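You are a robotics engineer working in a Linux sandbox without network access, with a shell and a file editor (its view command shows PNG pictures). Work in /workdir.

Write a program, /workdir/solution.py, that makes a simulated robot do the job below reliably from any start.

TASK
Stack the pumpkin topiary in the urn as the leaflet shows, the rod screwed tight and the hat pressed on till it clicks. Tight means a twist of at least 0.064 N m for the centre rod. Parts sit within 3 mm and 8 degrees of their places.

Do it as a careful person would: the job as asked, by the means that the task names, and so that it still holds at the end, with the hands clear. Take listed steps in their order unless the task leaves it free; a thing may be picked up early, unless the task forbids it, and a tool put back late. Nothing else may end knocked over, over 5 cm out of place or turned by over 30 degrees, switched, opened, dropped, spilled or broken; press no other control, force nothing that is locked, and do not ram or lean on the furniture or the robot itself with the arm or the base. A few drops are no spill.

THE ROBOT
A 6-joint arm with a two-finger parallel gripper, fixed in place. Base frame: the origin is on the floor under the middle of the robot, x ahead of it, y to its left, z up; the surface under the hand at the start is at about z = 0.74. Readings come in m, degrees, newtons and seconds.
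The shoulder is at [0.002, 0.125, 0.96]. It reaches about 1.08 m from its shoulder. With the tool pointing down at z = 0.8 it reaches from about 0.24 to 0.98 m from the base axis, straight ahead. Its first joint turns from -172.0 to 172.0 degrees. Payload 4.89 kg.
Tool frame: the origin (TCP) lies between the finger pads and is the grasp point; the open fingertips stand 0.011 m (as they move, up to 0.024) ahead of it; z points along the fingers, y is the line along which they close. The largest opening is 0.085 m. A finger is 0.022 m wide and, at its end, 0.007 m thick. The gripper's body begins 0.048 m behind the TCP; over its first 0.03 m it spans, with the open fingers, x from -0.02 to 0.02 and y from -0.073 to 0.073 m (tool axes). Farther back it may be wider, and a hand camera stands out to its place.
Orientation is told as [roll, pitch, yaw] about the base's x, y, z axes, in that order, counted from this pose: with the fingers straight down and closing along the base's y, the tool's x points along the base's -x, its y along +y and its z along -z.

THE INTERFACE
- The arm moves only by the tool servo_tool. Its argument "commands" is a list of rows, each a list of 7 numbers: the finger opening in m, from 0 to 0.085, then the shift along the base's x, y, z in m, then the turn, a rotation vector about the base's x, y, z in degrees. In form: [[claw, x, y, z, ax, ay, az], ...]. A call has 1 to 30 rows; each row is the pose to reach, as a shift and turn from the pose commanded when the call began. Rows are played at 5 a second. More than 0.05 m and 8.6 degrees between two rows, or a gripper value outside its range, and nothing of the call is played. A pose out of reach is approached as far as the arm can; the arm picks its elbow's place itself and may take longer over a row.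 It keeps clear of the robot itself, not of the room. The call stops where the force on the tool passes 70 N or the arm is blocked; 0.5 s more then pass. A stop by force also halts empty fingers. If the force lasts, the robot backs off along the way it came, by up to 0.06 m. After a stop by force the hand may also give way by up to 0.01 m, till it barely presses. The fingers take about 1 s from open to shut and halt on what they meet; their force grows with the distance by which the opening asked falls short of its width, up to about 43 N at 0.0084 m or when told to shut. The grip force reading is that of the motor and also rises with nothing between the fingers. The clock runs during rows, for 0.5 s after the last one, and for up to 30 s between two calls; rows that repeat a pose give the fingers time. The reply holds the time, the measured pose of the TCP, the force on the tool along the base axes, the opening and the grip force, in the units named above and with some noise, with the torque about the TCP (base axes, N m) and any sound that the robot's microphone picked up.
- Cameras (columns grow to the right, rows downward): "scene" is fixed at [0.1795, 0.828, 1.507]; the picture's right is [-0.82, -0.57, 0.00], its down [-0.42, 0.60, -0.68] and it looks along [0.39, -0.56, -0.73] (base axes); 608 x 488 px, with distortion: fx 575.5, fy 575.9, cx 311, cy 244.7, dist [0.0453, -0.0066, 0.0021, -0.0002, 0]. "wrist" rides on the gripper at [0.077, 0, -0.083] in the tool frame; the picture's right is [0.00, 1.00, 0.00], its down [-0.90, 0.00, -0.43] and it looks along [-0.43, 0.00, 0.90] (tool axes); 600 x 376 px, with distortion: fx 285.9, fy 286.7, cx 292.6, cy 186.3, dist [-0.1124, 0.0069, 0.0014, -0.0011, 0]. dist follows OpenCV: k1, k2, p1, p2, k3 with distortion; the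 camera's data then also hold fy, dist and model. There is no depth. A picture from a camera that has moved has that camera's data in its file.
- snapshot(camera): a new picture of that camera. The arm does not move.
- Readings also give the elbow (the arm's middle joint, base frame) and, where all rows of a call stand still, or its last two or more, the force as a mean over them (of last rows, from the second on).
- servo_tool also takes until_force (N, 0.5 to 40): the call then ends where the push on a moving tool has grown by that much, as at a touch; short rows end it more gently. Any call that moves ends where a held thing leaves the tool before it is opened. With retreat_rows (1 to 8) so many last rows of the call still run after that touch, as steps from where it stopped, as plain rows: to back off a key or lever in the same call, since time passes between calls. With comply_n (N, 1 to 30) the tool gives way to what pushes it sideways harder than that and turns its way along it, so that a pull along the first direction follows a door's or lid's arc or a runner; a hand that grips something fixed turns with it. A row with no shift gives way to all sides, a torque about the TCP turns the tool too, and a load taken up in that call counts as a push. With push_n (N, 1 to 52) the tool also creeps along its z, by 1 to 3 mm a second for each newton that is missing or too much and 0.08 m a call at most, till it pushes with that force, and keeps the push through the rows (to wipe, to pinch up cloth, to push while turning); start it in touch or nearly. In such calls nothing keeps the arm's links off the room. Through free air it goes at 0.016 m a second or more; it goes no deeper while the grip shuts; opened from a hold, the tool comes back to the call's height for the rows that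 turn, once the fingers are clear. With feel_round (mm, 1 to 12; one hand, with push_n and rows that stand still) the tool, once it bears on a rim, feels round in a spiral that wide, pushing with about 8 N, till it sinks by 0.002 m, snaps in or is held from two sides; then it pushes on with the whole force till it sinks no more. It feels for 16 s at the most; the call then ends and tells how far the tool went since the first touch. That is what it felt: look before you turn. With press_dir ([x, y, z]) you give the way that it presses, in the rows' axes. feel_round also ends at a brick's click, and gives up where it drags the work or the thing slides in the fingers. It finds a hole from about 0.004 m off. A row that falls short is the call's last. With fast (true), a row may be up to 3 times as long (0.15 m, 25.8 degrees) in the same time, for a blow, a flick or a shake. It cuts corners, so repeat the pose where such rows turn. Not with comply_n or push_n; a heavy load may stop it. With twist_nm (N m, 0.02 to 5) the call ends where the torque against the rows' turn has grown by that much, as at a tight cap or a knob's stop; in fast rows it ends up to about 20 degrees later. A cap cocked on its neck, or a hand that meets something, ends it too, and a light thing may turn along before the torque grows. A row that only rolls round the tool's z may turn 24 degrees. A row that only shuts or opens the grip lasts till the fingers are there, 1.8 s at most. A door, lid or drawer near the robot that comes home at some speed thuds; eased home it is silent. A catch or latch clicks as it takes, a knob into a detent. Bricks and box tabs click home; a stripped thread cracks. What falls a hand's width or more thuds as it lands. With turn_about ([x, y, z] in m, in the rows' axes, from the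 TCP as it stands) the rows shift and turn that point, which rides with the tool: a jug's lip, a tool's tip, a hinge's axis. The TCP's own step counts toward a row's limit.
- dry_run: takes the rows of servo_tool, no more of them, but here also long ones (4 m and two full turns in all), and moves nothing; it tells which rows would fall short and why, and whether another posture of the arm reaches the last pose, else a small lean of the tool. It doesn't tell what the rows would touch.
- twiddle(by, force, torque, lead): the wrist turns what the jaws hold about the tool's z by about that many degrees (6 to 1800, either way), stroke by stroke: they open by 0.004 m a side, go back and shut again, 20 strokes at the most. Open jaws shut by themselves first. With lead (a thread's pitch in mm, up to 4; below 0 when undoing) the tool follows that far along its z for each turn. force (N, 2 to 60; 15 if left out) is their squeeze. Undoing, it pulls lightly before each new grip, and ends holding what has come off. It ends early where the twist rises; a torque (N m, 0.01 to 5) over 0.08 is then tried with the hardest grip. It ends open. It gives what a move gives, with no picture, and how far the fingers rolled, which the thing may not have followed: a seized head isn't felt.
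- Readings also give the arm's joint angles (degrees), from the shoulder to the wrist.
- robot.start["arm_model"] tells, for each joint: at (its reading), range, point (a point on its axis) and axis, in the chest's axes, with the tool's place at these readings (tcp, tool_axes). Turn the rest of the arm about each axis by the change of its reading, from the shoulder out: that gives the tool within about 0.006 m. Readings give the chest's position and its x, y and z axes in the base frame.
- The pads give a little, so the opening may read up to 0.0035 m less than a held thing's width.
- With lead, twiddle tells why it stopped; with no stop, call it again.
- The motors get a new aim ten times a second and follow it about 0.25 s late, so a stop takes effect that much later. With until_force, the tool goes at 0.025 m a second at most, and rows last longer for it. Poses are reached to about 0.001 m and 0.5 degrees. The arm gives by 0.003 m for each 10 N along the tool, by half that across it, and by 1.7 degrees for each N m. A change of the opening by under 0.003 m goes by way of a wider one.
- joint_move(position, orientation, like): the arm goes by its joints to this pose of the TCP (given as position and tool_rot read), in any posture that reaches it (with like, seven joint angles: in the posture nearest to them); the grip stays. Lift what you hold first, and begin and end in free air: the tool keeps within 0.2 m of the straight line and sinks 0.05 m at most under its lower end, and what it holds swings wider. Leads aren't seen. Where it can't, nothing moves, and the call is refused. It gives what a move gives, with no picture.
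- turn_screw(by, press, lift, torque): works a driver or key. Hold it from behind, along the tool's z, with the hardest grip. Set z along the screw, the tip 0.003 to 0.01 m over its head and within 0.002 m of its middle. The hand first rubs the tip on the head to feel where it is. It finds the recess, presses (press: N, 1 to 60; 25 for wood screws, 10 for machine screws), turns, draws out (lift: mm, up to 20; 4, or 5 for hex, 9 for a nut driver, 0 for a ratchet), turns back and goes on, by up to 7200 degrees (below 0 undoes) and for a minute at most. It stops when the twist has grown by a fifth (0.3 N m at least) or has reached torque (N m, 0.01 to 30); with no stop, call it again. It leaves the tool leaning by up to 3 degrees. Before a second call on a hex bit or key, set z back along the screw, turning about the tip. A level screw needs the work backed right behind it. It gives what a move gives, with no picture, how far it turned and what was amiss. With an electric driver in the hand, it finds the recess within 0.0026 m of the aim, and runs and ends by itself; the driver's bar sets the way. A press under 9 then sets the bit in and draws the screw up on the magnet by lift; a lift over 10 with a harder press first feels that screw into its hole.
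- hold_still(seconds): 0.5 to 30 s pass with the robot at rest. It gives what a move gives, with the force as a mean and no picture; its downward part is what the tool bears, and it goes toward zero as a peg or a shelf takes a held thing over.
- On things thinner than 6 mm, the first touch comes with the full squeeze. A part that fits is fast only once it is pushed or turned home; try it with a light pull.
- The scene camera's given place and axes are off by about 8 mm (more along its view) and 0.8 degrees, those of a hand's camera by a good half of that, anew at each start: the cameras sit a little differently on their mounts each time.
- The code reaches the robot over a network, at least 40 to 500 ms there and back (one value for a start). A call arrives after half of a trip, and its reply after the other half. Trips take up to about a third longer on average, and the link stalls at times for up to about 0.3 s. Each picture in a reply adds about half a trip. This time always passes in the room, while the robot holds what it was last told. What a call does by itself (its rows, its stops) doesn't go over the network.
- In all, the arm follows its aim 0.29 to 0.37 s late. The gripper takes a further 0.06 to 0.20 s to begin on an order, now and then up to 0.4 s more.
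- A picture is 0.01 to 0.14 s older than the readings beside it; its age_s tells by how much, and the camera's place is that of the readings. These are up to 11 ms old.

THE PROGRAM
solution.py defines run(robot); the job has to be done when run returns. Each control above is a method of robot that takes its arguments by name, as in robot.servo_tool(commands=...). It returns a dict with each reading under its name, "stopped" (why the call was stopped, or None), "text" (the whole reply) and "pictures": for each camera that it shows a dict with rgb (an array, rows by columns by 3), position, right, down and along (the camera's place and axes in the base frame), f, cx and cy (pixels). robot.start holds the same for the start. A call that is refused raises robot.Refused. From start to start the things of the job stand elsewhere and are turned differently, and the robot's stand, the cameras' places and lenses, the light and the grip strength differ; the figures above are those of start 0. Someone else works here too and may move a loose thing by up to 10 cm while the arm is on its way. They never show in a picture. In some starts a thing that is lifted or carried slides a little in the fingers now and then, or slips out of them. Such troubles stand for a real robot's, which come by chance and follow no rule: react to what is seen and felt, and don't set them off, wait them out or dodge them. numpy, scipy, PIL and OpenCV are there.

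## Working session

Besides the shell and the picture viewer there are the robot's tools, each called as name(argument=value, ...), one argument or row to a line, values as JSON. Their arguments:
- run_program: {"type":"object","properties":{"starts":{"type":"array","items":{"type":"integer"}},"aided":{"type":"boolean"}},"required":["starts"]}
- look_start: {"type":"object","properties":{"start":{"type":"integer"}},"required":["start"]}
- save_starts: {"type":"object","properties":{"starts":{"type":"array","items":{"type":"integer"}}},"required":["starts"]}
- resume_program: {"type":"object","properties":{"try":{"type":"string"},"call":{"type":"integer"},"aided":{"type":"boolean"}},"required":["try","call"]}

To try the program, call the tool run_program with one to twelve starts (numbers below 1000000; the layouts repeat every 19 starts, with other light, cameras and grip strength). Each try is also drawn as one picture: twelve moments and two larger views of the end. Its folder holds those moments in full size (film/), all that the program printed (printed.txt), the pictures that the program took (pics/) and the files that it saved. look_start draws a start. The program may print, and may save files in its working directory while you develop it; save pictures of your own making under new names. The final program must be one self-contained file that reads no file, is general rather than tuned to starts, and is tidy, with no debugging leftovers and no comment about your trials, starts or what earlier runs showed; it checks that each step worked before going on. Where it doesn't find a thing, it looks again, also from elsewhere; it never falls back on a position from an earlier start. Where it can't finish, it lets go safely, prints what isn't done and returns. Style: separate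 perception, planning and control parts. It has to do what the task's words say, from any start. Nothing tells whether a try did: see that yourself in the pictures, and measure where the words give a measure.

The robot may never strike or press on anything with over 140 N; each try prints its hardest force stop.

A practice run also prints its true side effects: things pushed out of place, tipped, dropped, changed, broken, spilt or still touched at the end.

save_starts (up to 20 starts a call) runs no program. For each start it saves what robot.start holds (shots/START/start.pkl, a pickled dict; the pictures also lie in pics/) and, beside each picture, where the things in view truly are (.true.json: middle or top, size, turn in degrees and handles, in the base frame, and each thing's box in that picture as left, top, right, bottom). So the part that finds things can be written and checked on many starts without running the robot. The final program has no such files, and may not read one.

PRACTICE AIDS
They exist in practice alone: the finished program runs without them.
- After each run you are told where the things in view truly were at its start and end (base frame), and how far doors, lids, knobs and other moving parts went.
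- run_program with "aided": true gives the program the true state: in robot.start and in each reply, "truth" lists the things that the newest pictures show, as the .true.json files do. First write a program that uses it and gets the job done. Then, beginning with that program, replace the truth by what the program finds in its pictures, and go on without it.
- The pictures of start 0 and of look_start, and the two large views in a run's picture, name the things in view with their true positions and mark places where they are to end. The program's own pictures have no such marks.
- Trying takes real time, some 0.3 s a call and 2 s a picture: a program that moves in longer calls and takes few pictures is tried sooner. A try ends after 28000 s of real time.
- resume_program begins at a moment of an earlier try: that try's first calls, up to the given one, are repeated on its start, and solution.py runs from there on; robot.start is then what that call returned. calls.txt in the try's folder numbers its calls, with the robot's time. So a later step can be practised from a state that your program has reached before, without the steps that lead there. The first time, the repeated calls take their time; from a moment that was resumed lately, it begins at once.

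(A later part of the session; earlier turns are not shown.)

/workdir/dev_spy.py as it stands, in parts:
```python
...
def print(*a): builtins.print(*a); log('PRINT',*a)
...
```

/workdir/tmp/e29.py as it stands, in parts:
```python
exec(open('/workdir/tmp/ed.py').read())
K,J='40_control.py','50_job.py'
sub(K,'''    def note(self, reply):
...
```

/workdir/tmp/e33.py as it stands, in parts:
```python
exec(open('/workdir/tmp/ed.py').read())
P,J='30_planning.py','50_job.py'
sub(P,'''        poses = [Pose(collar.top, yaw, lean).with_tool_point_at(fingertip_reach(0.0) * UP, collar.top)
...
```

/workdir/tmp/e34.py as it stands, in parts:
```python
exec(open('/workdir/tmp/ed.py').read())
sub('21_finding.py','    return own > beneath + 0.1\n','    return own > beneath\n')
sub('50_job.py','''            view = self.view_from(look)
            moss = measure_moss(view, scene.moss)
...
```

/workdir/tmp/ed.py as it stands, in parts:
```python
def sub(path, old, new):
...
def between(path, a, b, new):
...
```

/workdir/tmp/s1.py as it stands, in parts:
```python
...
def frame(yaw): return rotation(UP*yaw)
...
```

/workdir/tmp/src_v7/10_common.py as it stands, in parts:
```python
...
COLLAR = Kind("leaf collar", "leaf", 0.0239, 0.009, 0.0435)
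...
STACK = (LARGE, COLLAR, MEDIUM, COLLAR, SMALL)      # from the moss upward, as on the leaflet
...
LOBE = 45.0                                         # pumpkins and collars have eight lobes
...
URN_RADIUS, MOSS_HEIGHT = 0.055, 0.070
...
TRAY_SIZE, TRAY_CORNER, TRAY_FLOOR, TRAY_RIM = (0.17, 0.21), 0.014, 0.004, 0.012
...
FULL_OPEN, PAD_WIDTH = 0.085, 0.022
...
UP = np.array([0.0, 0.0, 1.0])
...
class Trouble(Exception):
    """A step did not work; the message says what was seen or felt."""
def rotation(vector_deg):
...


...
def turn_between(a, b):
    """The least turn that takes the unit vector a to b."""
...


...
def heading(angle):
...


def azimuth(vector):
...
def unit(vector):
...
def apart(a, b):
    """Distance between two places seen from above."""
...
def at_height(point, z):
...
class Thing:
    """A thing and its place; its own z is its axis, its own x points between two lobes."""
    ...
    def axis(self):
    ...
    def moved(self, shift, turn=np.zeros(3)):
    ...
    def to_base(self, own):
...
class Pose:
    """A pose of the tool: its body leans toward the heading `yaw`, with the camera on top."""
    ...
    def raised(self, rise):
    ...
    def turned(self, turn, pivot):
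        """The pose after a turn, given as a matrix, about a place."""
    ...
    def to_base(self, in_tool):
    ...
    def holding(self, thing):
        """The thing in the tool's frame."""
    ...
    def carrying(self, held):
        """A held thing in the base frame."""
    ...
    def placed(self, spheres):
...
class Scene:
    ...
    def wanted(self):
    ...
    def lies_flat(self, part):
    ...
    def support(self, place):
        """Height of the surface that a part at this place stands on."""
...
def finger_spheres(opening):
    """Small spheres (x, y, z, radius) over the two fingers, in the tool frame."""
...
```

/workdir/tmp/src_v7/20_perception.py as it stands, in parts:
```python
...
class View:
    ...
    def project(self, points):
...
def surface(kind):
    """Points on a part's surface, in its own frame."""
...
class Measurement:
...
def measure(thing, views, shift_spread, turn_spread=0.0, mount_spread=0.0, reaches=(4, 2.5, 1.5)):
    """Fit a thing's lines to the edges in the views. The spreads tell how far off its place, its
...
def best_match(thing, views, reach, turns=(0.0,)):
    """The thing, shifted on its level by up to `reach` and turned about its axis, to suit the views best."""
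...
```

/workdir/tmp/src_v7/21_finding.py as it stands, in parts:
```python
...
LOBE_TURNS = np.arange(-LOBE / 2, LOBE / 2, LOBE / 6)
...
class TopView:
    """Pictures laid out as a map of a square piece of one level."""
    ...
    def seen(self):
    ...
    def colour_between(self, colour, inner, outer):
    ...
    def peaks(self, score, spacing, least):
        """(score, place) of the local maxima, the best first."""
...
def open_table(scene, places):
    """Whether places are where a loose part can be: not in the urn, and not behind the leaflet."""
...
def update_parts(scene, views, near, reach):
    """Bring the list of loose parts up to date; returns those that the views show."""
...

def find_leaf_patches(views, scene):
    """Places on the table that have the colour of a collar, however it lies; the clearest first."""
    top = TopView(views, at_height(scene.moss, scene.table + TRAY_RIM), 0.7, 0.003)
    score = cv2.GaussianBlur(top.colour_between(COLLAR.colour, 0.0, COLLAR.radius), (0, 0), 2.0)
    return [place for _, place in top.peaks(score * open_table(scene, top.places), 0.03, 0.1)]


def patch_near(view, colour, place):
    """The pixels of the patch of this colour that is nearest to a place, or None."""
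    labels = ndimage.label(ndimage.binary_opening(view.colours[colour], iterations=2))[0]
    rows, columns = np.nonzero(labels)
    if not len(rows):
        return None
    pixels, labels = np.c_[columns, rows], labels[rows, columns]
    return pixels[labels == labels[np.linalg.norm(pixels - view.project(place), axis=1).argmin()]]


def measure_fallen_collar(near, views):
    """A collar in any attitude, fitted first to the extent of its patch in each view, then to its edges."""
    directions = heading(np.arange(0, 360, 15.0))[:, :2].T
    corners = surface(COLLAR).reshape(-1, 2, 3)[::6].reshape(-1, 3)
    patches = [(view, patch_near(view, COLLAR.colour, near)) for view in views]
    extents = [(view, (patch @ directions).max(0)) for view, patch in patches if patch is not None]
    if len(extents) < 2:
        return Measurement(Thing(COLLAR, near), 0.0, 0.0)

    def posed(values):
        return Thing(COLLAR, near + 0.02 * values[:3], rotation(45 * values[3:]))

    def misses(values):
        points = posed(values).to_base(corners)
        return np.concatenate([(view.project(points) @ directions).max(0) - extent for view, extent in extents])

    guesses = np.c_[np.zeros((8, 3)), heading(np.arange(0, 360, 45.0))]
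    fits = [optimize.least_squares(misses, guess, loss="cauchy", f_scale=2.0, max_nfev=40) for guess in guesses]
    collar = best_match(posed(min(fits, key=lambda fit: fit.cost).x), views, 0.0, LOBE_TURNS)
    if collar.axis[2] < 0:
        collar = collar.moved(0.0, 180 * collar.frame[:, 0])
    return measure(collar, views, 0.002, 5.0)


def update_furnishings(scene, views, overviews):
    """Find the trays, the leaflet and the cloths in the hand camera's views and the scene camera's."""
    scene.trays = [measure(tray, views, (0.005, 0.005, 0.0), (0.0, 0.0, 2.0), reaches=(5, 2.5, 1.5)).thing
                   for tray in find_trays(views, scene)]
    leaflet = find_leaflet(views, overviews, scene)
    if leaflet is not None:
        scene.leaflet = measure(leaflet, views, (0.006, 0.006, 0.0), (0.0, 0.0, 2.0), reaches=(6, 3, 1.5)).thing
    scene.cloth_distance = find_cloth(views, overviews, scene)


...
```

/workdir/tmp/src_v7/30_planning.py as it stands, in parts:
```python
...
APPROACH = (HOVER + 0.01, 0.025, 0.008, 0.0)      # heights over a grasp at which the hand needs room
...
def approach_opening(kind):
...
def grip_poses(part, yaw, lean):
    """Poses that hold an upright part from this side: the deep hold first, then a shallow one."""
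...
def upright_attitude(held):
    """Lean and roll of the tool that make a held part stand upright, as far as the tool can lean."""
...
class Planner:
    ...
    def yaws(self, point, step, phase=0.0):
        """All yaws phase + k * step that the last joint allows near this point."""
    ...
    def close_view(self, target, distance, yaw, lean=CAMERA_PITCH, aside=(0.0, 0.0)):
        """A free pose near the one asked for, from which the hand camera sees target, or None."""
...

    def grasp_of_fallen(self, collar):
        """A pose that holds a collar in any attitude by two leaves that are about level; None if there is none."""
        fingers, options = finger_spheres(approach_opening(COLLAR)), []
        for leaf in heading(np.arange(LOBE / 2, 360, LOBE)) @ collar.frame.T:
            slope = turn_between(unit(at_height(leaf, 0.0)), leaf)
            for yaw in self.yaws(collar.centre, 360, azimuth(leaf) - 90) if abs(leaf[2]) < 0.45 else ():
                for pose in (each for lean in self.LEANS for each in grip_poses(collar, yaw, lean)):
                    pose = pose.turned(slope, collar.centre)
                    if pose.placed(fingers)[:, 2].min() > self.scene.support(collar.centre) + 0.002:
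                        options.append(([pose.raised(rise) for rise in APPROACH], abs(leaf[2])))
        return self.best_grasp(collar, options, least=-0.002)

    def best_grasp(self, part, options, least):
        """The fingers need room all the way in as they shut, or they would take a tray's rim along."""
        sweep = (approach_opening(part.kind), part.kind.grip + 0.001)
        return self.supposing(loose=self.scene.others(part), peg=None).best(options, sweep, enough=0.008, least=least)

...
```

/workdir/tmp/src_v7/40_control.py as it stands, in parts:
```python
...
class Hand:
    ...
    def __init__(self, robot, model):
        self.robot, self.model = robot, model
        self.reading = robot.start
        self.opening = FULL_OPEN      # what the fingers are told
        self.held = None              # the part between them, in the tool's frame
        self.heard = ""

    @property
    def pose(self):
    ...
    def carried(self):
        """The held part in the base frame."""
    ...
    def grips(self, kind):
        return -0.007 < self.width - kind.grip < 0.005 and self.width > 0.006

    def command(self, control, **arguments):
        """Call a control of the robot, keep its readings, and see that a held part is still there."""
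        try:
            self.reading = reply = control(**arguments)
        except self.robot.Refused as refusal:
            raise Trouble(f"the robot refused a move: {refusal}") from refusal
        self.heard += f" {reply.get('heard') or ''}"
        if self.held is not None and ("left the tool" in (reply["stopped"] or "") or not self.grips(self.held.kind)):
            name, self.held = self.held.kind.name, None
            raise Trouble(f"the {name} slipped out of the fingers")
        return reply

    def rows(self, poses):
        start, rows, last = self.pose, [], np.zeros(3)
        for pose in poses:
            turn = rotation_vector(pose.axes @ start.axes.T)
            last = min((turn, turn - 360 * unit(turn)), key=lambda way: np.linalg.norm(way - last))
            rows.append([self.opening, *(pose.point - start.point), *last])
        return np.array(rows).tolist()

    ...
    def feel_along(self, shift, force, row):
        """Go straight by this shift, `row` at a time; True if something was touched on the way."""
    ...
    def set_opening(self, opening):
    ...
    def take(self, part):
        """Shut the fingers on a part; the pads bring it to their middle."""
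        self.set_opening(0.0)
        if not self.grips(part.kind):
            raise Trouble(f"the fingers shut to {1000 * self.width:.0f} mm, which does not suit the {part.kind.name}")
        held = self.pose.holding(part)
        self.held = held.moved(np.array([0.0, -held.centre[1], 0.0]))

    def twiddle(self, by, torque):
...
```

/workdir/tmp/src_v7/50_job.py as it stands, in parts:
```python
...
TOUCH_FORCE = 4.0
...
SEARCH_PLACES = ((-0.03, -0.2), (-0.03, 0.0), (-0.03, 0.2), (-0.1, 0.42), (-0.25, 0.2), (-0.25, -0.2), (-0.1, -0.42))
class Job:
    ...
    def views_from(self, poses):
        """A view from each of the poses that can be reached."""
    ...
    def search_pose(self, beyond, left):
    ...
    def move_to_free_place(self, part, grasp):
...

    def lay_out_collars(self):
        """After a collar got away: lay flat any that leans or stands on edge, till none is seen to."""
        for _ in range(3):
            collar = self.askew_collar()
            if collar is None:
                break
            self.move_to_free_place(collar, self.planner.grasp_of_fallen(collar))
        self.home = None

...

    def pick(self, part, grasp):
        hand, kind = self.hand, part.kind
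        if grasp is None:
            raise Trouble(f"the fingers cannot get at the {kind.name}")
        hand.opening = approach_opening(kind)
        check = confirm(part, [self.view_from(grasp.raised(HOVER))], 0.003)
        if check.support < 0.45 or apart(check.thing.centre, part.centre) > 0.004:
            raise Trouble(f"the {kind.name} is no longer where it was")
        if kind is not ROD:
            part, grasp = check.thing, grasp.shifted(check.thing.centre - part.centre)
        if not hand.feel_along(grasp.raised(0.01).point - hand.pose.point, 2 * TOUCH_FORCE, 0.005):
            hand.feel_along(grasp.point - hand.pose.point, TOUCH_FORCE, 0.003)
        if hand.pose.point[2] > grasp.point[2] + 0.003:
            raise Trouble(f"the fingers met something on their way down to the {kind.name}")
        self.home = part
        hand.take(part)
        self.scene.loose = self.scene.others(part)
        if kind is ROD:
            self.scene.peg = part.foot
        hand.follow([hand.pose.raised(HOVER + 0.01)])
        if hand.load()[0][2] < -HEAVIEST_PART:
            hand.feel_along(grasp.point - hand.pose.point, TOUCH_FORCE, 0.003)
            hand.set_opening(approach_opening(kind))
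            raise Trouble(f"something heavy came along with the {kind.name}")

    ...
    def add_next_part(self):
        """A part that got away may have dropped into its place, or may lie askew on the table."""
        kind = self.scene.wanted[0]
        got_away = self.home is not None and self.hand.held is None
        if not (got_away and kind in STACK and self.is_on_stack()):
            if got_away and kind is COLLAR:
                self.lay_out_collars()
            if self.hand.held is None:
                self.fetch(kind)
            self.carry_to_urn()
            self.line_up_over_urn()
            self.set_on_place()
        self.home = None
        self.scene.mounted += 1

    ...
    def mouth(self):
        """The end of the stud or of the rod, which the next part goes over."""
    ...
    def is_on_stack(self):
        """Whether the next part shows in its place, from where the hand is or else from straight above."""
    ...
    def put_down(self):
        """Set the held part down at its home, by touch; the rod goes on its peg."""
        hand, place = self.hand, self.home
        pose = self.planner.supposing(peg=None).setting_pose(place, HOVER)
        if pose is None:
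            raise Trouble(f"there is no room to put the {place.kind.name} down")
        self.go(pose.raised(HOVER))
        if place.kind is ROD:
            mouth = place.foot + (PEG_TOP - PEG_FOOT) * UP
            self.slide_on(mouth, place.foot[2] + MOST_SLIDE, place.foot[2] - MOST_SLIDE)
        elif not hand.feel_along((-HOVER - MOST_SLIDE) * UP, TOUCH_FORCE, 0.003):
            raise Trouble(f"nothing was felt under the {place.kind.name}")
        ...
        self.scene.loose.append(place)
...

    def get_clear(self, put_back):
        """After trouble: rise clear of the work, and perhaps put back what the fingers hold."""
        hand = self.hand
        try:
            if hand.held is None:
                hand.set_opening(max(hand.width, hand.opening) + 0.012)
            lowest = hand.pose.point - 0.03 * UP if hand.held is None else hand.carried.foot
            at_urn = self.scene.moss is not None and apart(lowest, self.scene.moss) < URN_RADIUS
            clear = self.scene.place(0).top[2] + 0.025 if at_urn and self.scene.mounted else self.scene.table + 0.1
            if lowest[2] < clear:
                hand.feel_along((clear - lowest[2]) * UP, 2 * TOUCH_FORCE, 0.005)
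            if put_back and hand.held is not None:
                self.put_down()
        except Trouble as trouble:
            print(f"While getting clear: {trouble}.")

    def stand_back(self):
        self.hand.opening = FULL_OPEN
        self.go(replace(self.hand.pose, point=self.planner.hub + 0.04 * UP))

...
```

```bash
cd /workdir && cat > tmp/e35.py <<'E'
exec(open('/workdir/tmp/ed.py').read())
# ---- control
sub('40_control.py','''        self.heard = ""

''','''        self.holds_squarely = False   # whether that part still sits as it was taken
        self.heard = ""

''')
sub('40_control.py','''        return -0.007 < self.width - kind.grip < 0.005 and self.width > 0.006
''','''        return -0.003 < self.width - kind.grip < 0.005
''')
between('40_control.py','''        if self.held is not None and ("left the tool"''','''    def rows(self''','''        if self.held is not None:
            kind = self.held.kind
            if "left the tool" in (reply["stopped"] or "") or self.width < 0.006:
                self.held = None
                raise Trouble(f"the {kind.name} slipped out of the fingers")
            if self.holds_squarely and not self.grips(kind):
                self.holds_squarely = False
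                raise Trouble(f"the {kind.name} has turned in the fingers")
        return reply

''')
sub('40_control.py','''        self.held = held.moved(np.array([0.0, -held.centre[1], 0.0]))
''','''        self.held, self.holds_squarely = held.moved(np.array([0.0, -held.centre[1], 0.0])), True
''')
# ---- perception
between('21_finding.py','def find_leaf_patches','def patch_near','''def find_patches(kind, views, scene):
    """Places on the table that have the colour and size of a part, however it lies; the clearest first."""
    top = TopView(views, at_height(scene.moss, scene.table + TRAY_RIM), 0.7, 0.003)
    inside, around = (top.colour_between(kind.colour, *np.multiply(radii, kind.radius)) for radii in ((0, 1), (1.5, 2)))
    score = cv2.GaussianBlur(inside - 2 * around, (0, 0), 2.0) * open_table(scene, top.places)
    return [place for _, place in top.peaks(score, 0.03, 0.1)]


''')
between('21_finding.py','def measure_fallen_collar','def update_furnishings','''def measure_fallen(kind, near, views):
    """A pumpkin or collar in any attitude, fitted first to the extent of its patch in each view, then to
    its edges. Its two faces are alike, so the upper one is taken as its top."""
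    directions = heading(np.arange(0, 360, 15.0))[:, :2].T
    patches = [(view, patch_near(view, kind.colour, near)) for view in views]
    extents = [(view, (patch @ directions).max(0)) for view, patch in patches if patch is not None]
    if len(extents) < 2:
        return Measurement(Thing(kind, near), 0.0, 0.0)

    def posed(values):
        return Thing(kind, near + 0.02 * values[:3], rotation(45 * values[3:]))

    def misses(values):
        points = posed(values).to_base(surface(kind)[::5])
        return np.concatenate([(view.project(points) @ directions).max(0) - extent for view, extent in extents])

    guesses = np.c_[np.zeros((8, 3)), heading(np.arange(0, 360, 45.0))]
    fits = [optimize.least_squares(misses, guess, loss="cauchy", f_scale=2.0, max_nfev=40) for guess in guesses]
    part = best_match(posed(min(fits, key=lambda fit: fit.cost).x), views, 0.0, LOBE_TURNS)
    if part.axis[2] < 0:
        part = part.moved(0.0, 180 * part.frame[:, 0])
    return measure(part, views, 0.002, 5.0)


''')
# ---- planning
between('30_planning.py','    def grasp_of_fallen','    def best_grasp','''    def grasp_of_fallen(self, part):
        """A pose that holds a pumpkin or collar in any attitude across a diameter that is about level, and
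        from which the tool can turn it well toward upright; None if there is none."""
        fingers, options = finger_spheres(approach_opening(part.kind)), []
        for across in heading(np.arange(LOBE / 2, 360, LOBE if part.kind is COLLAR else LOBE / 4)) @ part.frame.T:
            slope = turn_between(unit(at_height(across, 0.0)), across)
            for yaw in self.yaws(part.centre, 360, azimuth(across) - 90) if abs(across[2]) < 0.45 else ():
                for pose in (each for lean in self.LEANS for each in grip_poses(part, yaw, lean)):
                    pose = pose.turned(slope, part.centre)
                    if pose.placed(fingers)[:, 2].min() > self.scene.support(part.centre) + 0.002:
                        held = pose.holding(part)
                        level = abs(Pose(pose.point, 0.0, *upright_attitude(held)).carrying(held).axis[2])
                        options.append(([pose.raised(rise) for rise in APPROACH], abs(across[2]) - 5 * level))
        return self.best_grasp(part, options, least=-0.002)

''')
# ---- job
between('50_job.py','    def lay_out_collars','    def pick(self','''    def lay_flat(self, kind):
        """After a part got away: lay flat any of its kind that leans or stands on edge, till none is seen to."""
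        for _ in range(3):
            part = self.askew_part(kind)
            if part is None:
                break
            self.move_to_free_place(part, self.planner.grasp_of_fallen(part))
        self.home = None

    def askew_part(self, kind):
        """A loose part of this kind that does not lie flat, or None; the search widens till all are seen."""
        scene, views, count = self.scene, [], self.scene.wanted.count(kind)
        self.hand.opening = FULL_OPEN
        for search in (SEARCH_PLACES[:3], SEARCH_PLACES[3:]):
            views += self.views_from(self.search_pose(*place) for place in search)
            patches = find_patches(kind, views, scene)[:count]
            if len(patches) == count:
                break
        update_parts(scene, views, scene.moss, 0.45)
        for place in patches:
            yaw = azimuth(place - scene.moss)
            found = measure_fallen(kind, place, self.views_from(
                self.planner.close_view(place, 0.2, yaw + turn, 0.0) for turn in (-55, 0, 55)))
            if found.support > 0.5 and not scene.lies_flat(found.thing):
                return found.thing
        return None

''')
sub('50_job.py','''        got_away = self.home is not None and self.hand.held is None
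        if not (got_away and kind in STACK and self.is_on_stack()):
            if got_away and kind is COLLAR:
                self.lay_out_collars()
''','''        got_away = kind in STACK and self.home is not None and self.hand.held is None
        if not (got_away and self.is_on_stack()):
            if got_away:
                self.lay_flat(kind)
''')
sub('50_job.py','''        hand, place = self.hand, self.home
        pose =''','''        hand, place = self.hand, self.home
        hand.holds_squarely = False
        pose =''')
between('50_job.py','    def get_clear','    def stand_back','''    def get_clear(self, put_back):
        """After trouble: rise clear of the work, and put back what the fingers hold if asked or if they
        hold it badly. A badly held part that is on the rod is left there."""
        hand, scene = self.hand, self.scene
        lowest = hand.pose.point - 0.03 * UP if hand.held is None else hand.carried.foot
        at_rod = scene.mounted and apart(lowest, scene.moss) < URN_RADIUS
        try:
            if hand.held is None or (at_rod and lowest[2] < self.mouth()[2] - 0.003 and not hand.holds_squarely):
                hand.set_opening(max(hand.width, hand.opening) + 0.012)
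            clear = self.mouth()[2] + 0.025 if at_rod else scene.table + 0.1
            if lowest[2] < clear:
                hand.feel_along((clear - lowest[2]) * UP, 2 * TOUCH_FORCE, 0.005)
            if hand.held is not None and (put_back or not hand.holds_squarely):
                self.put_down()
        except Trouble as trouble:
            print(f"While getting clear: {trouble}.")

''')
E
python3 tmp/e35.py && ./build.sh && python3 tmp/lint.py; grep -n "hand.opening = FULL_OPEN" src/50_job.py
```

```text
long measure 44
long path 35
once: ['run']
undefined: set()
1976
155:        self.hand.opening = FULL_OPEN
171:        self.hand.opening = FULL_OPEN
199:        self.hand.opening = FULL_OPEN
447:        self.hand.opening = FULL_OPEN
```

```bash
cd /workdir && ls && wc -l src/*.py && cat build.sh && ls tmp | head -100
```

```text
aided_v1.py
build.sh
dev_aided.py
dev_spy.py
ds.py
exp1.py
exp10.py
exp11.py
exp12.py
exp13.py
exp14.py
exp15.py
exp16.py
exp17.py
exp18.py
exp19.py
exp2.py
exp3.py
exp4.py
exp5.py
exp6.py
exp7.py
exp8.py
exp9.py
lab.py
lg.sh
lib0.py
pics
runs
shots
show.py
solution.py
src
start0
t.py
tmp
  298 src/10_common.py
  281 src/20_perception.py
  367 src/21_finding.py
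  413 src/30_planning.py
  147 src/40_control.py
  470 src/50_job.py
 1976 total
#!/bin/bash
# build.sh [dev [extra.py]]
cd /workdir; cat src/[1-5]*.py > solution.py
if [ "$1" = dev ]; then cat dev_spy.py $2 >> solution.py; fi
python3 -c "import ast;ast.parse(open('solution.py').read())"
10_common_v1.py
30_planning_v1.py
30_planning_v1b.py
40_control_v1.py
a.png
b.png
c1.py
cl.py
col.py
e20.py
e21.py
e22.py
e23.py
e24.py
e25.py
e26.py
e27.py
e28.py
e29.py
e30.py
e31.py
e32.py
e33.py
e34.py
e35.py
ed.py
g12.py
geo.py
l.png
last.png
last.py
lf.png
lf.py
lf2.py
lf3.py
lf4.py
lf5.py
lint.py
m_008_start0.pkl
m_009_start1.pkl
m_009_start2.pkl
m_009_start3.pkl
m_009_start4.pkl
m_009_start5.pkl
m_009_start6.pkl
m_012_start10.pkl
m_012_start20.pkl
m_012_start21.pkl
m_012_start7.pkl
m_012_start8.pkl
m_012_start9.pkl
margins.py
margins2.py
mounts.pkl
o0.txt
o1.txt
p.txt
s1.py
s2.py
s3.py
s4.py
sc0.png
sc1.png
sc2.png
sh_h.png
sh_leaf.png
sh_oran.png
sh_p.png
sh_purp.png
sh_r.png
sh_whit.png
sheet.png
sl.py
solution_v7.py
src_v1
src_v2
src_v3
src_v4
src_v5
src_v6
src_v7
st.py
sum.py
surv.py
surveys.pkl
t1.py
t2.py
t2_0.pkl
t2_1.pkl
t2s.py
t3.py
t3_0.png
t3_1.png
t4.py
t5.py
t6.py
t7.py
v.png
v1.py
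v10.py
```

```bash
cd /workdir && cat src/50_job.py
```

```text
# =============================================================================
# 5. The job
# =============================================================================

TIGHT_TORQUE = 0.10          # N m asked of the wrist; the job needs 0.064
TOUCH_FORCE = 4.0
HEAVIEST_PART = 1.0          # N; no part of the kit weighs that much
SEAT_TOLERANCE = 0.004       # a part that is stopped this near to its seat is on it
MOST_SLIDE = 0.011           # a part may have slid this far in the fingers without it being seen
ATTEMPTS = 6
PECKS = 16                   # tries to get a part over the end of the rod or the stud
# Views of the moss that settle the hand camera's mount: (yaw, lean, place in the picture).
CALIBRATION_VIEWS = ((0, 27, (0.0, 0.0)), (90, 0, (0.4, -0.1)), (140, 35, (-0.4, -0.2)),
                     (-70, 0, (-0.4, -0.1)), (-140, 35, (0.4, -0.2)))
# Places to look down on, as (beyond, to the left of) the urn; the first three show the usual work place.
SEARCH_PLACES = ((-0.03, -0.2), (-0.03, 0.0), (-0.03, 0.2), (-0.1, 0.42), (-0.25, 0.2), (-0.25, -0.2), (-0.1, -0.42))


class Job:
    """Builds the topiary, checking each step."""

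    def __init__(self, robot):
        self.model = ArmModel(robot.start)
        self.hand = Hand(robot, self.model)
        self.eyes = Eyes(robot, self.hand)
        self.scene = Scene()
        self.planner = Planner(self.model, self.scene, self.hand)
        self.home = None              # where the part in work can be put down; None between parts
        self.rod_is_tight = False

    def build(self):
        self.persist(self.survey)
        while self.scene.wanted:
            self.persist(self.add_next_part)
            if not self.rod_is_tight:
                self.persist(self.tighten_rod)
        self.persist(self.stand_back)

    def persist(self, step):
        """Do a step, trying again after trouble; every other time a held part is put back first."""
        for attempt in range(ATTEMPTS):
            try:
                return step()
            except Trouble as trouble:
                print(f"Trying again: {trouble}.")
                self.get_clear(put_back=attempt % 2 == 1)
        raise Trouble(f"no success in {ATTEMPTS} attempts")

    # ---- Moving and looking ----

    def go(self, goal):
        self.hand.follow(self.planner.path(goal))

    def view_from(self, pose):
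        if pose is None:
            raise Trouble("no place to look from can be reached")
        self.go(pose)
        return self.eyes.hand_view()

    def views_from(self, poses):
        """A view from each of the poses that can be reached."""
        return [self.view_from(pose) for pose in poses if pose is not None]

    def search_pose(self, beyond, left):
        bearing = azimuth(self.scene.moss)
        place = self.scene.moss + beyond * heading(bearing) + left * heading(bearing + 90)
        return self.planner.high_view(place, -25 * np.sign(left))

    def find_urn(self, view):
        """The moss in the urn, roughly; looks with the hand camera if the scene camera does not show it."""
        level = self.scene.table + MOSS_HEIGHT
        for bearing in (0, 40, 80, -40, -80, None):
            moss = find_moss([view], view.aim(level))
            if moss is not None:
                return moss.centre
            if bearing is not None:
                view = self.view_from(self.planner.high_view(0.6 * heading(bearing)))
        raise Trouble("the urn is not to be seen")

    def survey(self):
        """Find all things from high up, then calibrate the hand camera on the moss and measure them."""
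        scene, eyes = self.scene, self.eyes
        eyes.mount, overviews = np.zeros(6), [eyes.overview()]
        scene.moss = self.find_urn(overviews[0])
        views = self.views_from(self.search_pose(*place) for place in SEARCH_PLACES[:3])
        overviews.append(eyes.overview())
        moss = find_moss(views, scene.moss, 0.15) if views else None
        if moss is None:
            raise Trouble("the hand camera does not show the urn")
        scene.moss = calibrate(views, moss.centre, 0.001).thing.centre
        eyes.mount = views[0].mount
        update_furnishings(scene, views, overviews)
        if scene.leaflet is None or len(scene.trays) < 2:
            views += self.views_from(self.search_pose(*place) for place in SEARCH_PLACES[3:])
            update_furnishings(scene, views, overviews)
        update_parts(scene, views, scene.moss, 0.45)

        middle = self.model.natural_yaw(scene.moss)
        close = self.views_from(self.planner.close_view(scene.moss, 0.21, middle + turn, lean, aside)
                                for turn, lean, aside in CALIBRATION_VIEWS)
        moss = calibrate(views + close, scene.moss, 0.003)
        if len(close) < 3 or moss.support < 0.8:
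            raise Trouble("the views of the urn do not agree")
        eyes.mount = views[0].mount
        scene.moss = moss.thing.centre
        scene.table = scene.moss[2] - MOSS_HEIGHT
        scene.urn_yaw = measure_urn_yaw(scene, close)
        update_furnishings(scene, views + close, overviews)
        update_parts(scene, views + close, scene.moss, 0.45)

    # ---- Fetching a part ----

    def locate(self, kind):
        """A loose part of this kind, measured from close by; looks from elsewhere till one is found."""
        scene, places, misses = self.scene, list(SEARCH_PLACES), 0
        for _ in range(20):
            known = [part for part in scene.loose if part.kind is kind]
            if known:
                expected = min(known, key=lambda part: apart(part.centre, scene.moss))
                views = self.close_views(expected, 60 * (misses // 2))
                for part in update_parts(scene, views, expected.centre, 0.15):
                    if part.kind is kind and apart(part.centre, expected.centre) < 0.02:
                        return part
                misses += 1
                scene.loose = scene.others(expected)
                if not any(part.kind is kind for part in scene.loose):
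                    self.look_over(self.planner.high_view(expected.centre))
            elif places:
                self.look_over(self.search_pose(*places.pop(0)))
        raise Trouble(f"the {kind.name} is not to be seen")

    def look_over(self, pose):
        for view in self.views_from([pose]):
            update_parts(self.scene, [view], view.aim(self.scene.table), 0.4)

    def close_views(self, part, turn):
        """Views from the side that the part will be taken from, or `turn` farther round it.
        Tall parts are seen at a slant, the thin rod from two sides."""
        grasp = self.planner.grasp(part, self.rod_above())
        yaws = [turn + (self.hand.pose.yaw if grasp is None else grasp.yaw)]
        if part.kind is ROD:
            yaws.insert(0, yaws[0] - 90 * np.sign(yaws[0] - self.model.natural_yaw(part.centre) + 1e-6))
        distance, lean = (0.2, CAMERA_PITCH) if part.kind in STACK else (0.22, 0.0)
        return [self.view_from(self.planner.close_view(part.centre, distance, yaw, lean)) for yaw in yaws]

    def rod_above(self):
        """How far the rod will stand out of the next part."""
        return self.scene.place(0).top[2] - self.scene.place(self.scene.mounted).top[2] - 1e-6

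    def fetch(self, kind):
        """Pick up a part of this kind in a hold that suits its place; if it stands too close to
        other things for that, it is first moved to a free place."""
        self.hand.opening = FULL_OPEN
        part = self.locate(kind)
        grasp = self.planner.grasp(part, self.rod_above())
        if grasp is None:
            self.move_to_free_place(part, self.planner.grasp(part, -1.0))
            part = self.locate(kind)
            grasp = self.planner.grasp(part, self.rod_above())
        self.pick(part, grasp)

    def move_to_free_place(self, part, grasp):
        if grasp is None and part.kind is COLLAR:
            self.drag_clear(part)
        else:
            self.pick(part, grasp)
            self.home = self.planner.free_place(part.kind)
            self.put_down()
        self.hand.opening = FULL_OPEN

    def drag_clear(self, collar):
        """Draw a collar out of a spot that is too tight for the fingers, by pressing on it lightly."""
        hand, scene = self.hand, self.scene
        pose, shift = self.planner.dragging(collar)
        if pose is None:
            raise Trouble("the fingers cannot get at the leaf collar")
        hand.set_opening(0.0)
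        self.go(pose.raised(0.03))
        if not hand.feel_along(-0.05 * UP, TOUCH_FORCE, 0.003):
            raise Trouble("the leaf collar is not felt under the fingers")
        hand.play([hand.pose] * 3 + hand.pose.steps_to(hand.pose.shifted(shift), 0.003, 3.0), push_n=TOUCH_FORCE)
        scene.loose = scene.others(collar) + [standing(COLLAR, collar.centre + shift, scene)]
        hand.follow([hand.pose.raised(HOVER)])

    def lay_flat(self, kind):
        """After a part got away: lay flat any of its kind that leans or stands on edge, till none is seen to."""
        for _ in range(3):
            part = self.askew_part(kind)
            if part is None:
                break
            self.move_to_free_place(part, self.planner.grasp_of_fallen(part))
        self.home = None

    def askew_part(self, kind):
        """A loose part of this kind that does not lie flat, or None; the search widens till all are seen."""
        scene, views, count = self.scene, [], self.scene.wanted.count(kind)
        self.hand.opening = FULL_OPEN
        for search in (SEARCH_PLACES[:3], SEARCH_PLACES[3:]):
            views += self.views_from(self.search_pose(*place) for place in search)
            patches = find_patches(kind, views, scene)[:count]
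            if len(patches) == count:
                break
        update_parts(scene, views, scene.moss, 0.45)
        for place in patches:
            yaw = azimuth(place - scene.moss)
            found = measure_fallen(kind, place, self.views_from(
                self.planner.close_view(place, 0.2, yaw + turn, 0.0) for turn in (-55, 0, 55)))
            if found.support > 0.5 and not scene.lies_flat(found.thing):
                return found.thing
        return None

    def pick(self, part, grasp):
        hand, kind = self.hand, part.kind
        if grasp is None:
            raise Trouble(f"the fingers cannot get at the {kind.name}")
        hand.opening = approach_opening(kind)
        check = confirm(part, [self.view_from(grasp.raised(HOVER))], 0.003)
        if check.support < 0.45 or apart(check.thing.centre, part.centre) > 0.004:
            raise Trouble(f"the {kind.name} is no longer where it was")
        if kind is not ROD:
            part, grasp = check.thing, grasp.shifted(check.thing.centre - part.centre)
        if not hand.feel_along(grasp.raised(0.01).point - hand.pose.point, 2 * TOUCH_FORCE, 0.005):
            hand.feel_along(grasp.point - hand.pose.point, TOUCH_FORCE, 0.003)
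        if hand.pose.point[2] > grasp.point[2] + 0.003:
            raise Trouble(f"the fingers met something on their way down to the {kind.name}")
        self.home = part
        hand.take(part)
        self.scene.loose = self.scene.others(part)
        if kind is ROD:
            self.scene.peg = part.foot
        hand.follow([hand.pose.raised(HOVER + 0.01)])
        if hand.load()[0][2] < -HEAVIEST_PART:
            hand.feel_along(grasp.point - hand.pose.point, TOUCH_FORCE, 0.003)
            hand.set_opening(approach_opening(kind))
            raise Trouble(f"something heavy came along with the {kind.name}")

    def check_hold(self, view):
        """Measure the held part anew; returns whether it sits in the fingers as was thought."""
        hand, expected = self.hand, self.hand.carried
        found = measure_held(expected, view)
        if found.support < 0.55:
            raise Trouble(f"the {expected.kind.name} does not sit in the fingers as it should")
        part = revised_hold(expected, found.thing)
        hand.held = hand.pose.holding(part)
        return np.linalg.norm(rotation_vector(part.frame @ expected.frame.T)) < 2.5

    # ---- Setting it on its place ----

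    def add_next_part(self):
        """A part that got away may have dropped into its place, or may lie askew on the table."""
        kind = self.scene.wanted[0]
        got_away = kind in STACK and self.home is not None and self.hand.held is None
        if not (got_away and self.is_on_stack()):
            if got_away:
                self.lay_flat(kind)
            if self.hand.held is None:
                self.fetch(kind)
            self.carry_to_urn()
            self.line_up_over_urn()
            self.set_on_place()
        self.home = None
        self.scene.mounted += 1

    def set_on_place(self):
        place = self.scene.place(self.scene.mounted)
        if place.kind is ROD:
            self.feel_for_foot()
            thread = self.mouth()[2] - THREAD_LENGTH
            self.slide_on(self.mouth(), thread + THREAD_LENGTH / 2, thread - THREAD_LENGTH / 2)
            return
        self.slide_on(self.mouth(), place.foot[2] + SEAT_TOLERANCE, place.foot[2] - MOST_SLIDE)
        if place.kind is HAT:
            self.press_hat_home()
        self.let_go_and_rise()
        if not self.is_on_stack():
            raise Trouble(f"the {place.kind.name} is not to be seen on its place")

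    def mouth(self):
        """The end of the stud or of the rod, which the next part goes over."""
        return self.scene.place(0).top if self.scene.mounted else self.scene.moss + STUD_HEIGHT * UP

    def setting_pose(self):
        """The pose that holds the part upright with its foot at the mouth."""
        place = self.scene.place(self.scene.mounted)
        travel = self.mouth()[2] - place.foot[2]
        pose = self.planner.setting_pose(place, travel + 0.03)
        if pose is None:
            raise Trouble(f"there is no room to set the {place.kind.name} on its place")
        return pose.raised(travel)

    def track_urn(self, view):
        """Measure the urn anew; returns whether the view shows it."""
        scene = self.scene
        moss = measure_moss(view, scene.moss)
        if moss is None:
            return False
        moved = apart(moss, scene.moss)
        scene.moss = moss if moved > 0.002 else (moss + scene.moss) / 2
        if moved > 0.01:
            scene.urn_yaw = measure_urn_yaw(scene, [view])
        return True

    def carry_to_urn(self):
        """Look at the urn past the held part, and measure both."""
        scene, pose = self.scene, self.setting_pose()
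        for distance, turn in ((0.3, 0), (0.38, 45), (0.38, -45)):
            look = self.planner.close_view(scene.moss, distance, pose.yaw + turn, pose.lean, (0.0, -0.3))
            view = self.view_from(look)
            if self.track_urn(view):
                self.check_hold(view)
                return
        raise Trouble("the urn is not to be seen where it was")

    def line_up_over_urn(self):
        for _ in range(3):
            view = self.view_from(self.setting_pose().raised(0.02))
            moss = measure_moss(view, self.scene.moss)
            if moss is not None and apart(moss, self.scene.moss) > 0.004:
                raise Trouble("the urn is no longer where it was")
            if self.check_hold(view):
                return

    def feel_for_foot(self):
        """Touch the moss with the held rod, which tells how far its foot stands out of the fingers."""
        hand, moss = self.hand, self.scene.moss
        hand.line_up(hand.held.foot, moss + 0.016 * heading(hand.pose.yaw + 90), (0.03,))
        if not (hand.feel_along(-0.022 * UP, TOUCH_FORCE, 0.004) or hand.feel_along(-0.018 * UP, TOUCH_FORCE, 0.0015)):
            raise Trouble("the moss is not felt under the rod")
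        hand.held = hand.pose.holding(hand.carried.moved((moss[2] - hand.carried.foot[2]) * UP))
        hand.follow([hand.pose.raised(STUD_HEIGHT + 0.01)])

    def find_mouth(self, mouth):
        """Get the held part's foot over the end of a pin; where it lands on that end, try beside it."""
        hand, misses = self.hand, []
        catch = 0.0011 if hand.held.kind is ROD else 0.0022
        hand.line_up(hand.held.foot, mouth, (0.012, 0.007))
        for _ in range(PECKS):
            hand.line_up(hand.held.foot, mouth + next_aim(misses, catch), (0.0035,))
            for _ in range(3):
                hand.feel_along((mouth[2] - 0.005 - hand.carried.foot[2]) * UP, TOUCH_FORCE, 0.0015)
                if hand.carried.foot[2] < mouth[2] - 0.0035:
                    return
                misses.append(hand.carried.foot - mouth)
                if not hand.give_way(hand.carried.foot, may_turn=False):
                    break
            hand.follow([hand.pose.raised(0.005)])
        raise Trouble(f"the {hand.held.kind.name} does not go over the end of its pin")

    def slide_on(self, mouth, highest, lowest):
        """Lower the held part over the end of a pin until its foot bears on something between two heights."""
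        hand = self.hand
        kind, hand.heard = hand.held.kind, ""
        self.find_mouth(mouth)
        for _ in range(12):
            left = hand.carried.foot[2] - highest
            touched = (left > 0.008 and hand.feel_along((0.004 - left) * UP, TOUCH_FORCE, 0.005)
                       or hand.feel_along((lowest - 0.002 - hand.carried.foot[2]) * UP, TOUCH_FORCE, 0.0015))
            if hand.carried.foot[2] < lowest:
                raise Trouble(f"the {kind.name} found nothing to sit on")
            if touched and hand.carried.foot[2] < highest:
                return
            hand.give_way(hand.carried.centre if kind in STACK else hand.carried.foot, may_turn=kind is not ROD)
        raise Trouble(f"the {kind.name} sticks before it is on its place")

    def press_hat_home(self):
        hand = self.hand
        for force in (8, 14, 22, 32):
            if re.search("snap|click", hand.heard):
                return
            hand.feel_along(-(0.004 + 0.0003 * force) * UP, force, 0.001)
        if not re.search("snap|click", hand.heard):
            raise Trouble("the hat does not click")

    def let_go_and_rise(self):
        hand = self.hand
        hand.set_opening(approach_opening(hand.held.kind))
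        hand.follow([replace(hand.pose, point=at_height(hand.pose.point, self.scene.place(0).top[2] + 0.075))])

    def is_on_stack(self):
        """Whether the next part shows in its place, from where the hand is or else from straight above."""
        scene = self.scene
        over_urn = apart(self.hand.pose.point, scene.moss) < URN_RADIUS
        if over_urn and shows_on_stack(self.eyes.hand_view(), scene):
            return True
        view = self.view_from(self.planner.close_view(scene.place(0).top, 0.17, self.hand.pose.yaw))
        self.track_urn(view)
        return shows_on_stack(view, scene)

    def tighten_rod(self):
        """Screw the rod down till the twist rises, and see that it has then sunk to the moss."""
        scene, hand = self.scene, self.hand
        rod = scene.place(0)
        grasp = replace(hand.pose, point=rod.top - 0.022 * UP, lean=0.0, roll=0.0)
        hand.set_opening(ROD.grip + 0.008)
        turns = stops = 0
        while stops < 2:
            if turns > 12:
                raise Trouble("the rod turns on without getting tight")
            hand.follow([grasp.raised(max(THREAD_LENGTH - turns * THREAD_PITCH_MM / 1000, 0.0))])
            stops = stops + 1 if hand.twiddle(360, TIGHT_TORQUE) else 0
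            turns += 1
        hand.set_opening(approach_opening(ROD))
        if not rod_is_down(self.eyes.hand_view(), scene):
            raise Trouble("the rod is not down on the moss")
        self.rod_is_tight = True
        hand.follow([hand.pose.raised(0.06)])

    # ---- Letting go ----

    def put_down(self):
        """Set the held part down at its home, by touch; the rod goes on its peg."""
        hand, place = self.hand, self.home
        hand.holds_squarely = False
        pose = self.planner.supposing(peg=None).setting_pose(place, HOVER)
        if pose is None:
            raise Trouble(f"there is no room to put the {place.kind.name} down")
        self.go(pose.raised(HOVER))
        if place.kind is ROD:
            mouth = place.foot + (PEG_TOP - PEG_FOOT) * UP
            self.slide_on(mouth, place.foot[2] + MOST_SLIDE, place.foot[2] - MOST_SLIDE)
        elif not hand.feel_along((-HOVER - MOST_SLIDE) * UP, TOUCH_FORCE, 0.003):
            raise Trouble(f"nothing was felt under the {place.kind.name}")
        hand.set_opening(approach_opening(place.kind))
        self.scene.loose.append(place)
        hand.follow([hand.pose.raised(HOVER)])

    def get_clear(self, put_back):
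        """After trouble: rise clear of the work, and put back what the fingers hold if asked or if they
        hold it badly. A badly held part that is on the rod is left there."""
        hand, scene = self.hand, self.scene
        lowest = hand.pose.point - 0.03 * UP if hand.held is None else hand.carried.foot
        at_rod = scene.mounted and apart(lowest, scene.moss) < URN_RADIUS
        try:
            if hand.held is None or (at_rod and lowest[2] < self.mouth()[2] - 0.003 and not hand.holds_squarely):
                hand.set_opening(max(hand.width, hand.opening) + 0.012)
            clear = self.mouth()[2] + 0.025 if at_rod else scene.table + 0.1
            if lowest[2] < clear:
                hand.feel_along((clear - lowest[2]) * UP, 2 * TOUCH_FORCE, 0.005)
            if hand.held is not None and (put_back or not hand.holds_squarely):
                self.put_down()
        except Trouble as trouble:
            print(f"While getting clear: {trouble}.")

    def stand_back(self):
        self.hand.opening = FULL_OPEN
        self.go(replace(self.hand.pose, point=self.planner.hub + 0.04 * UP))

    def give_up(self):
        """Let go safely: a held part goes back to where it came from, or else to a free place."""
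        self.get_clear(put_back=True)
        if self.hand.held is not None:
            self.home = self.planner.free_place(self.hand.held.kind)
            self.get_clear(put_back=True)

    def not_done(self):
        steps = [f"the {kind.name} is not on its place" for kind in self.scene.wanted]
        return steps + ["the rod is not screwed tight"] * (not self.rod_is_tight)


def run(robot):
    job = Job(robot)
    try:
        job.build()
    except Exception as trouble:
        print(f"Stopped: {trouble}. Not done: {'; '.join(job.not_done()) or 'standing back'}.")
        job.give_up()
    else:
        print("Done: the rod is tight, all parts are stacked on it, and the hat has clicked.")
```

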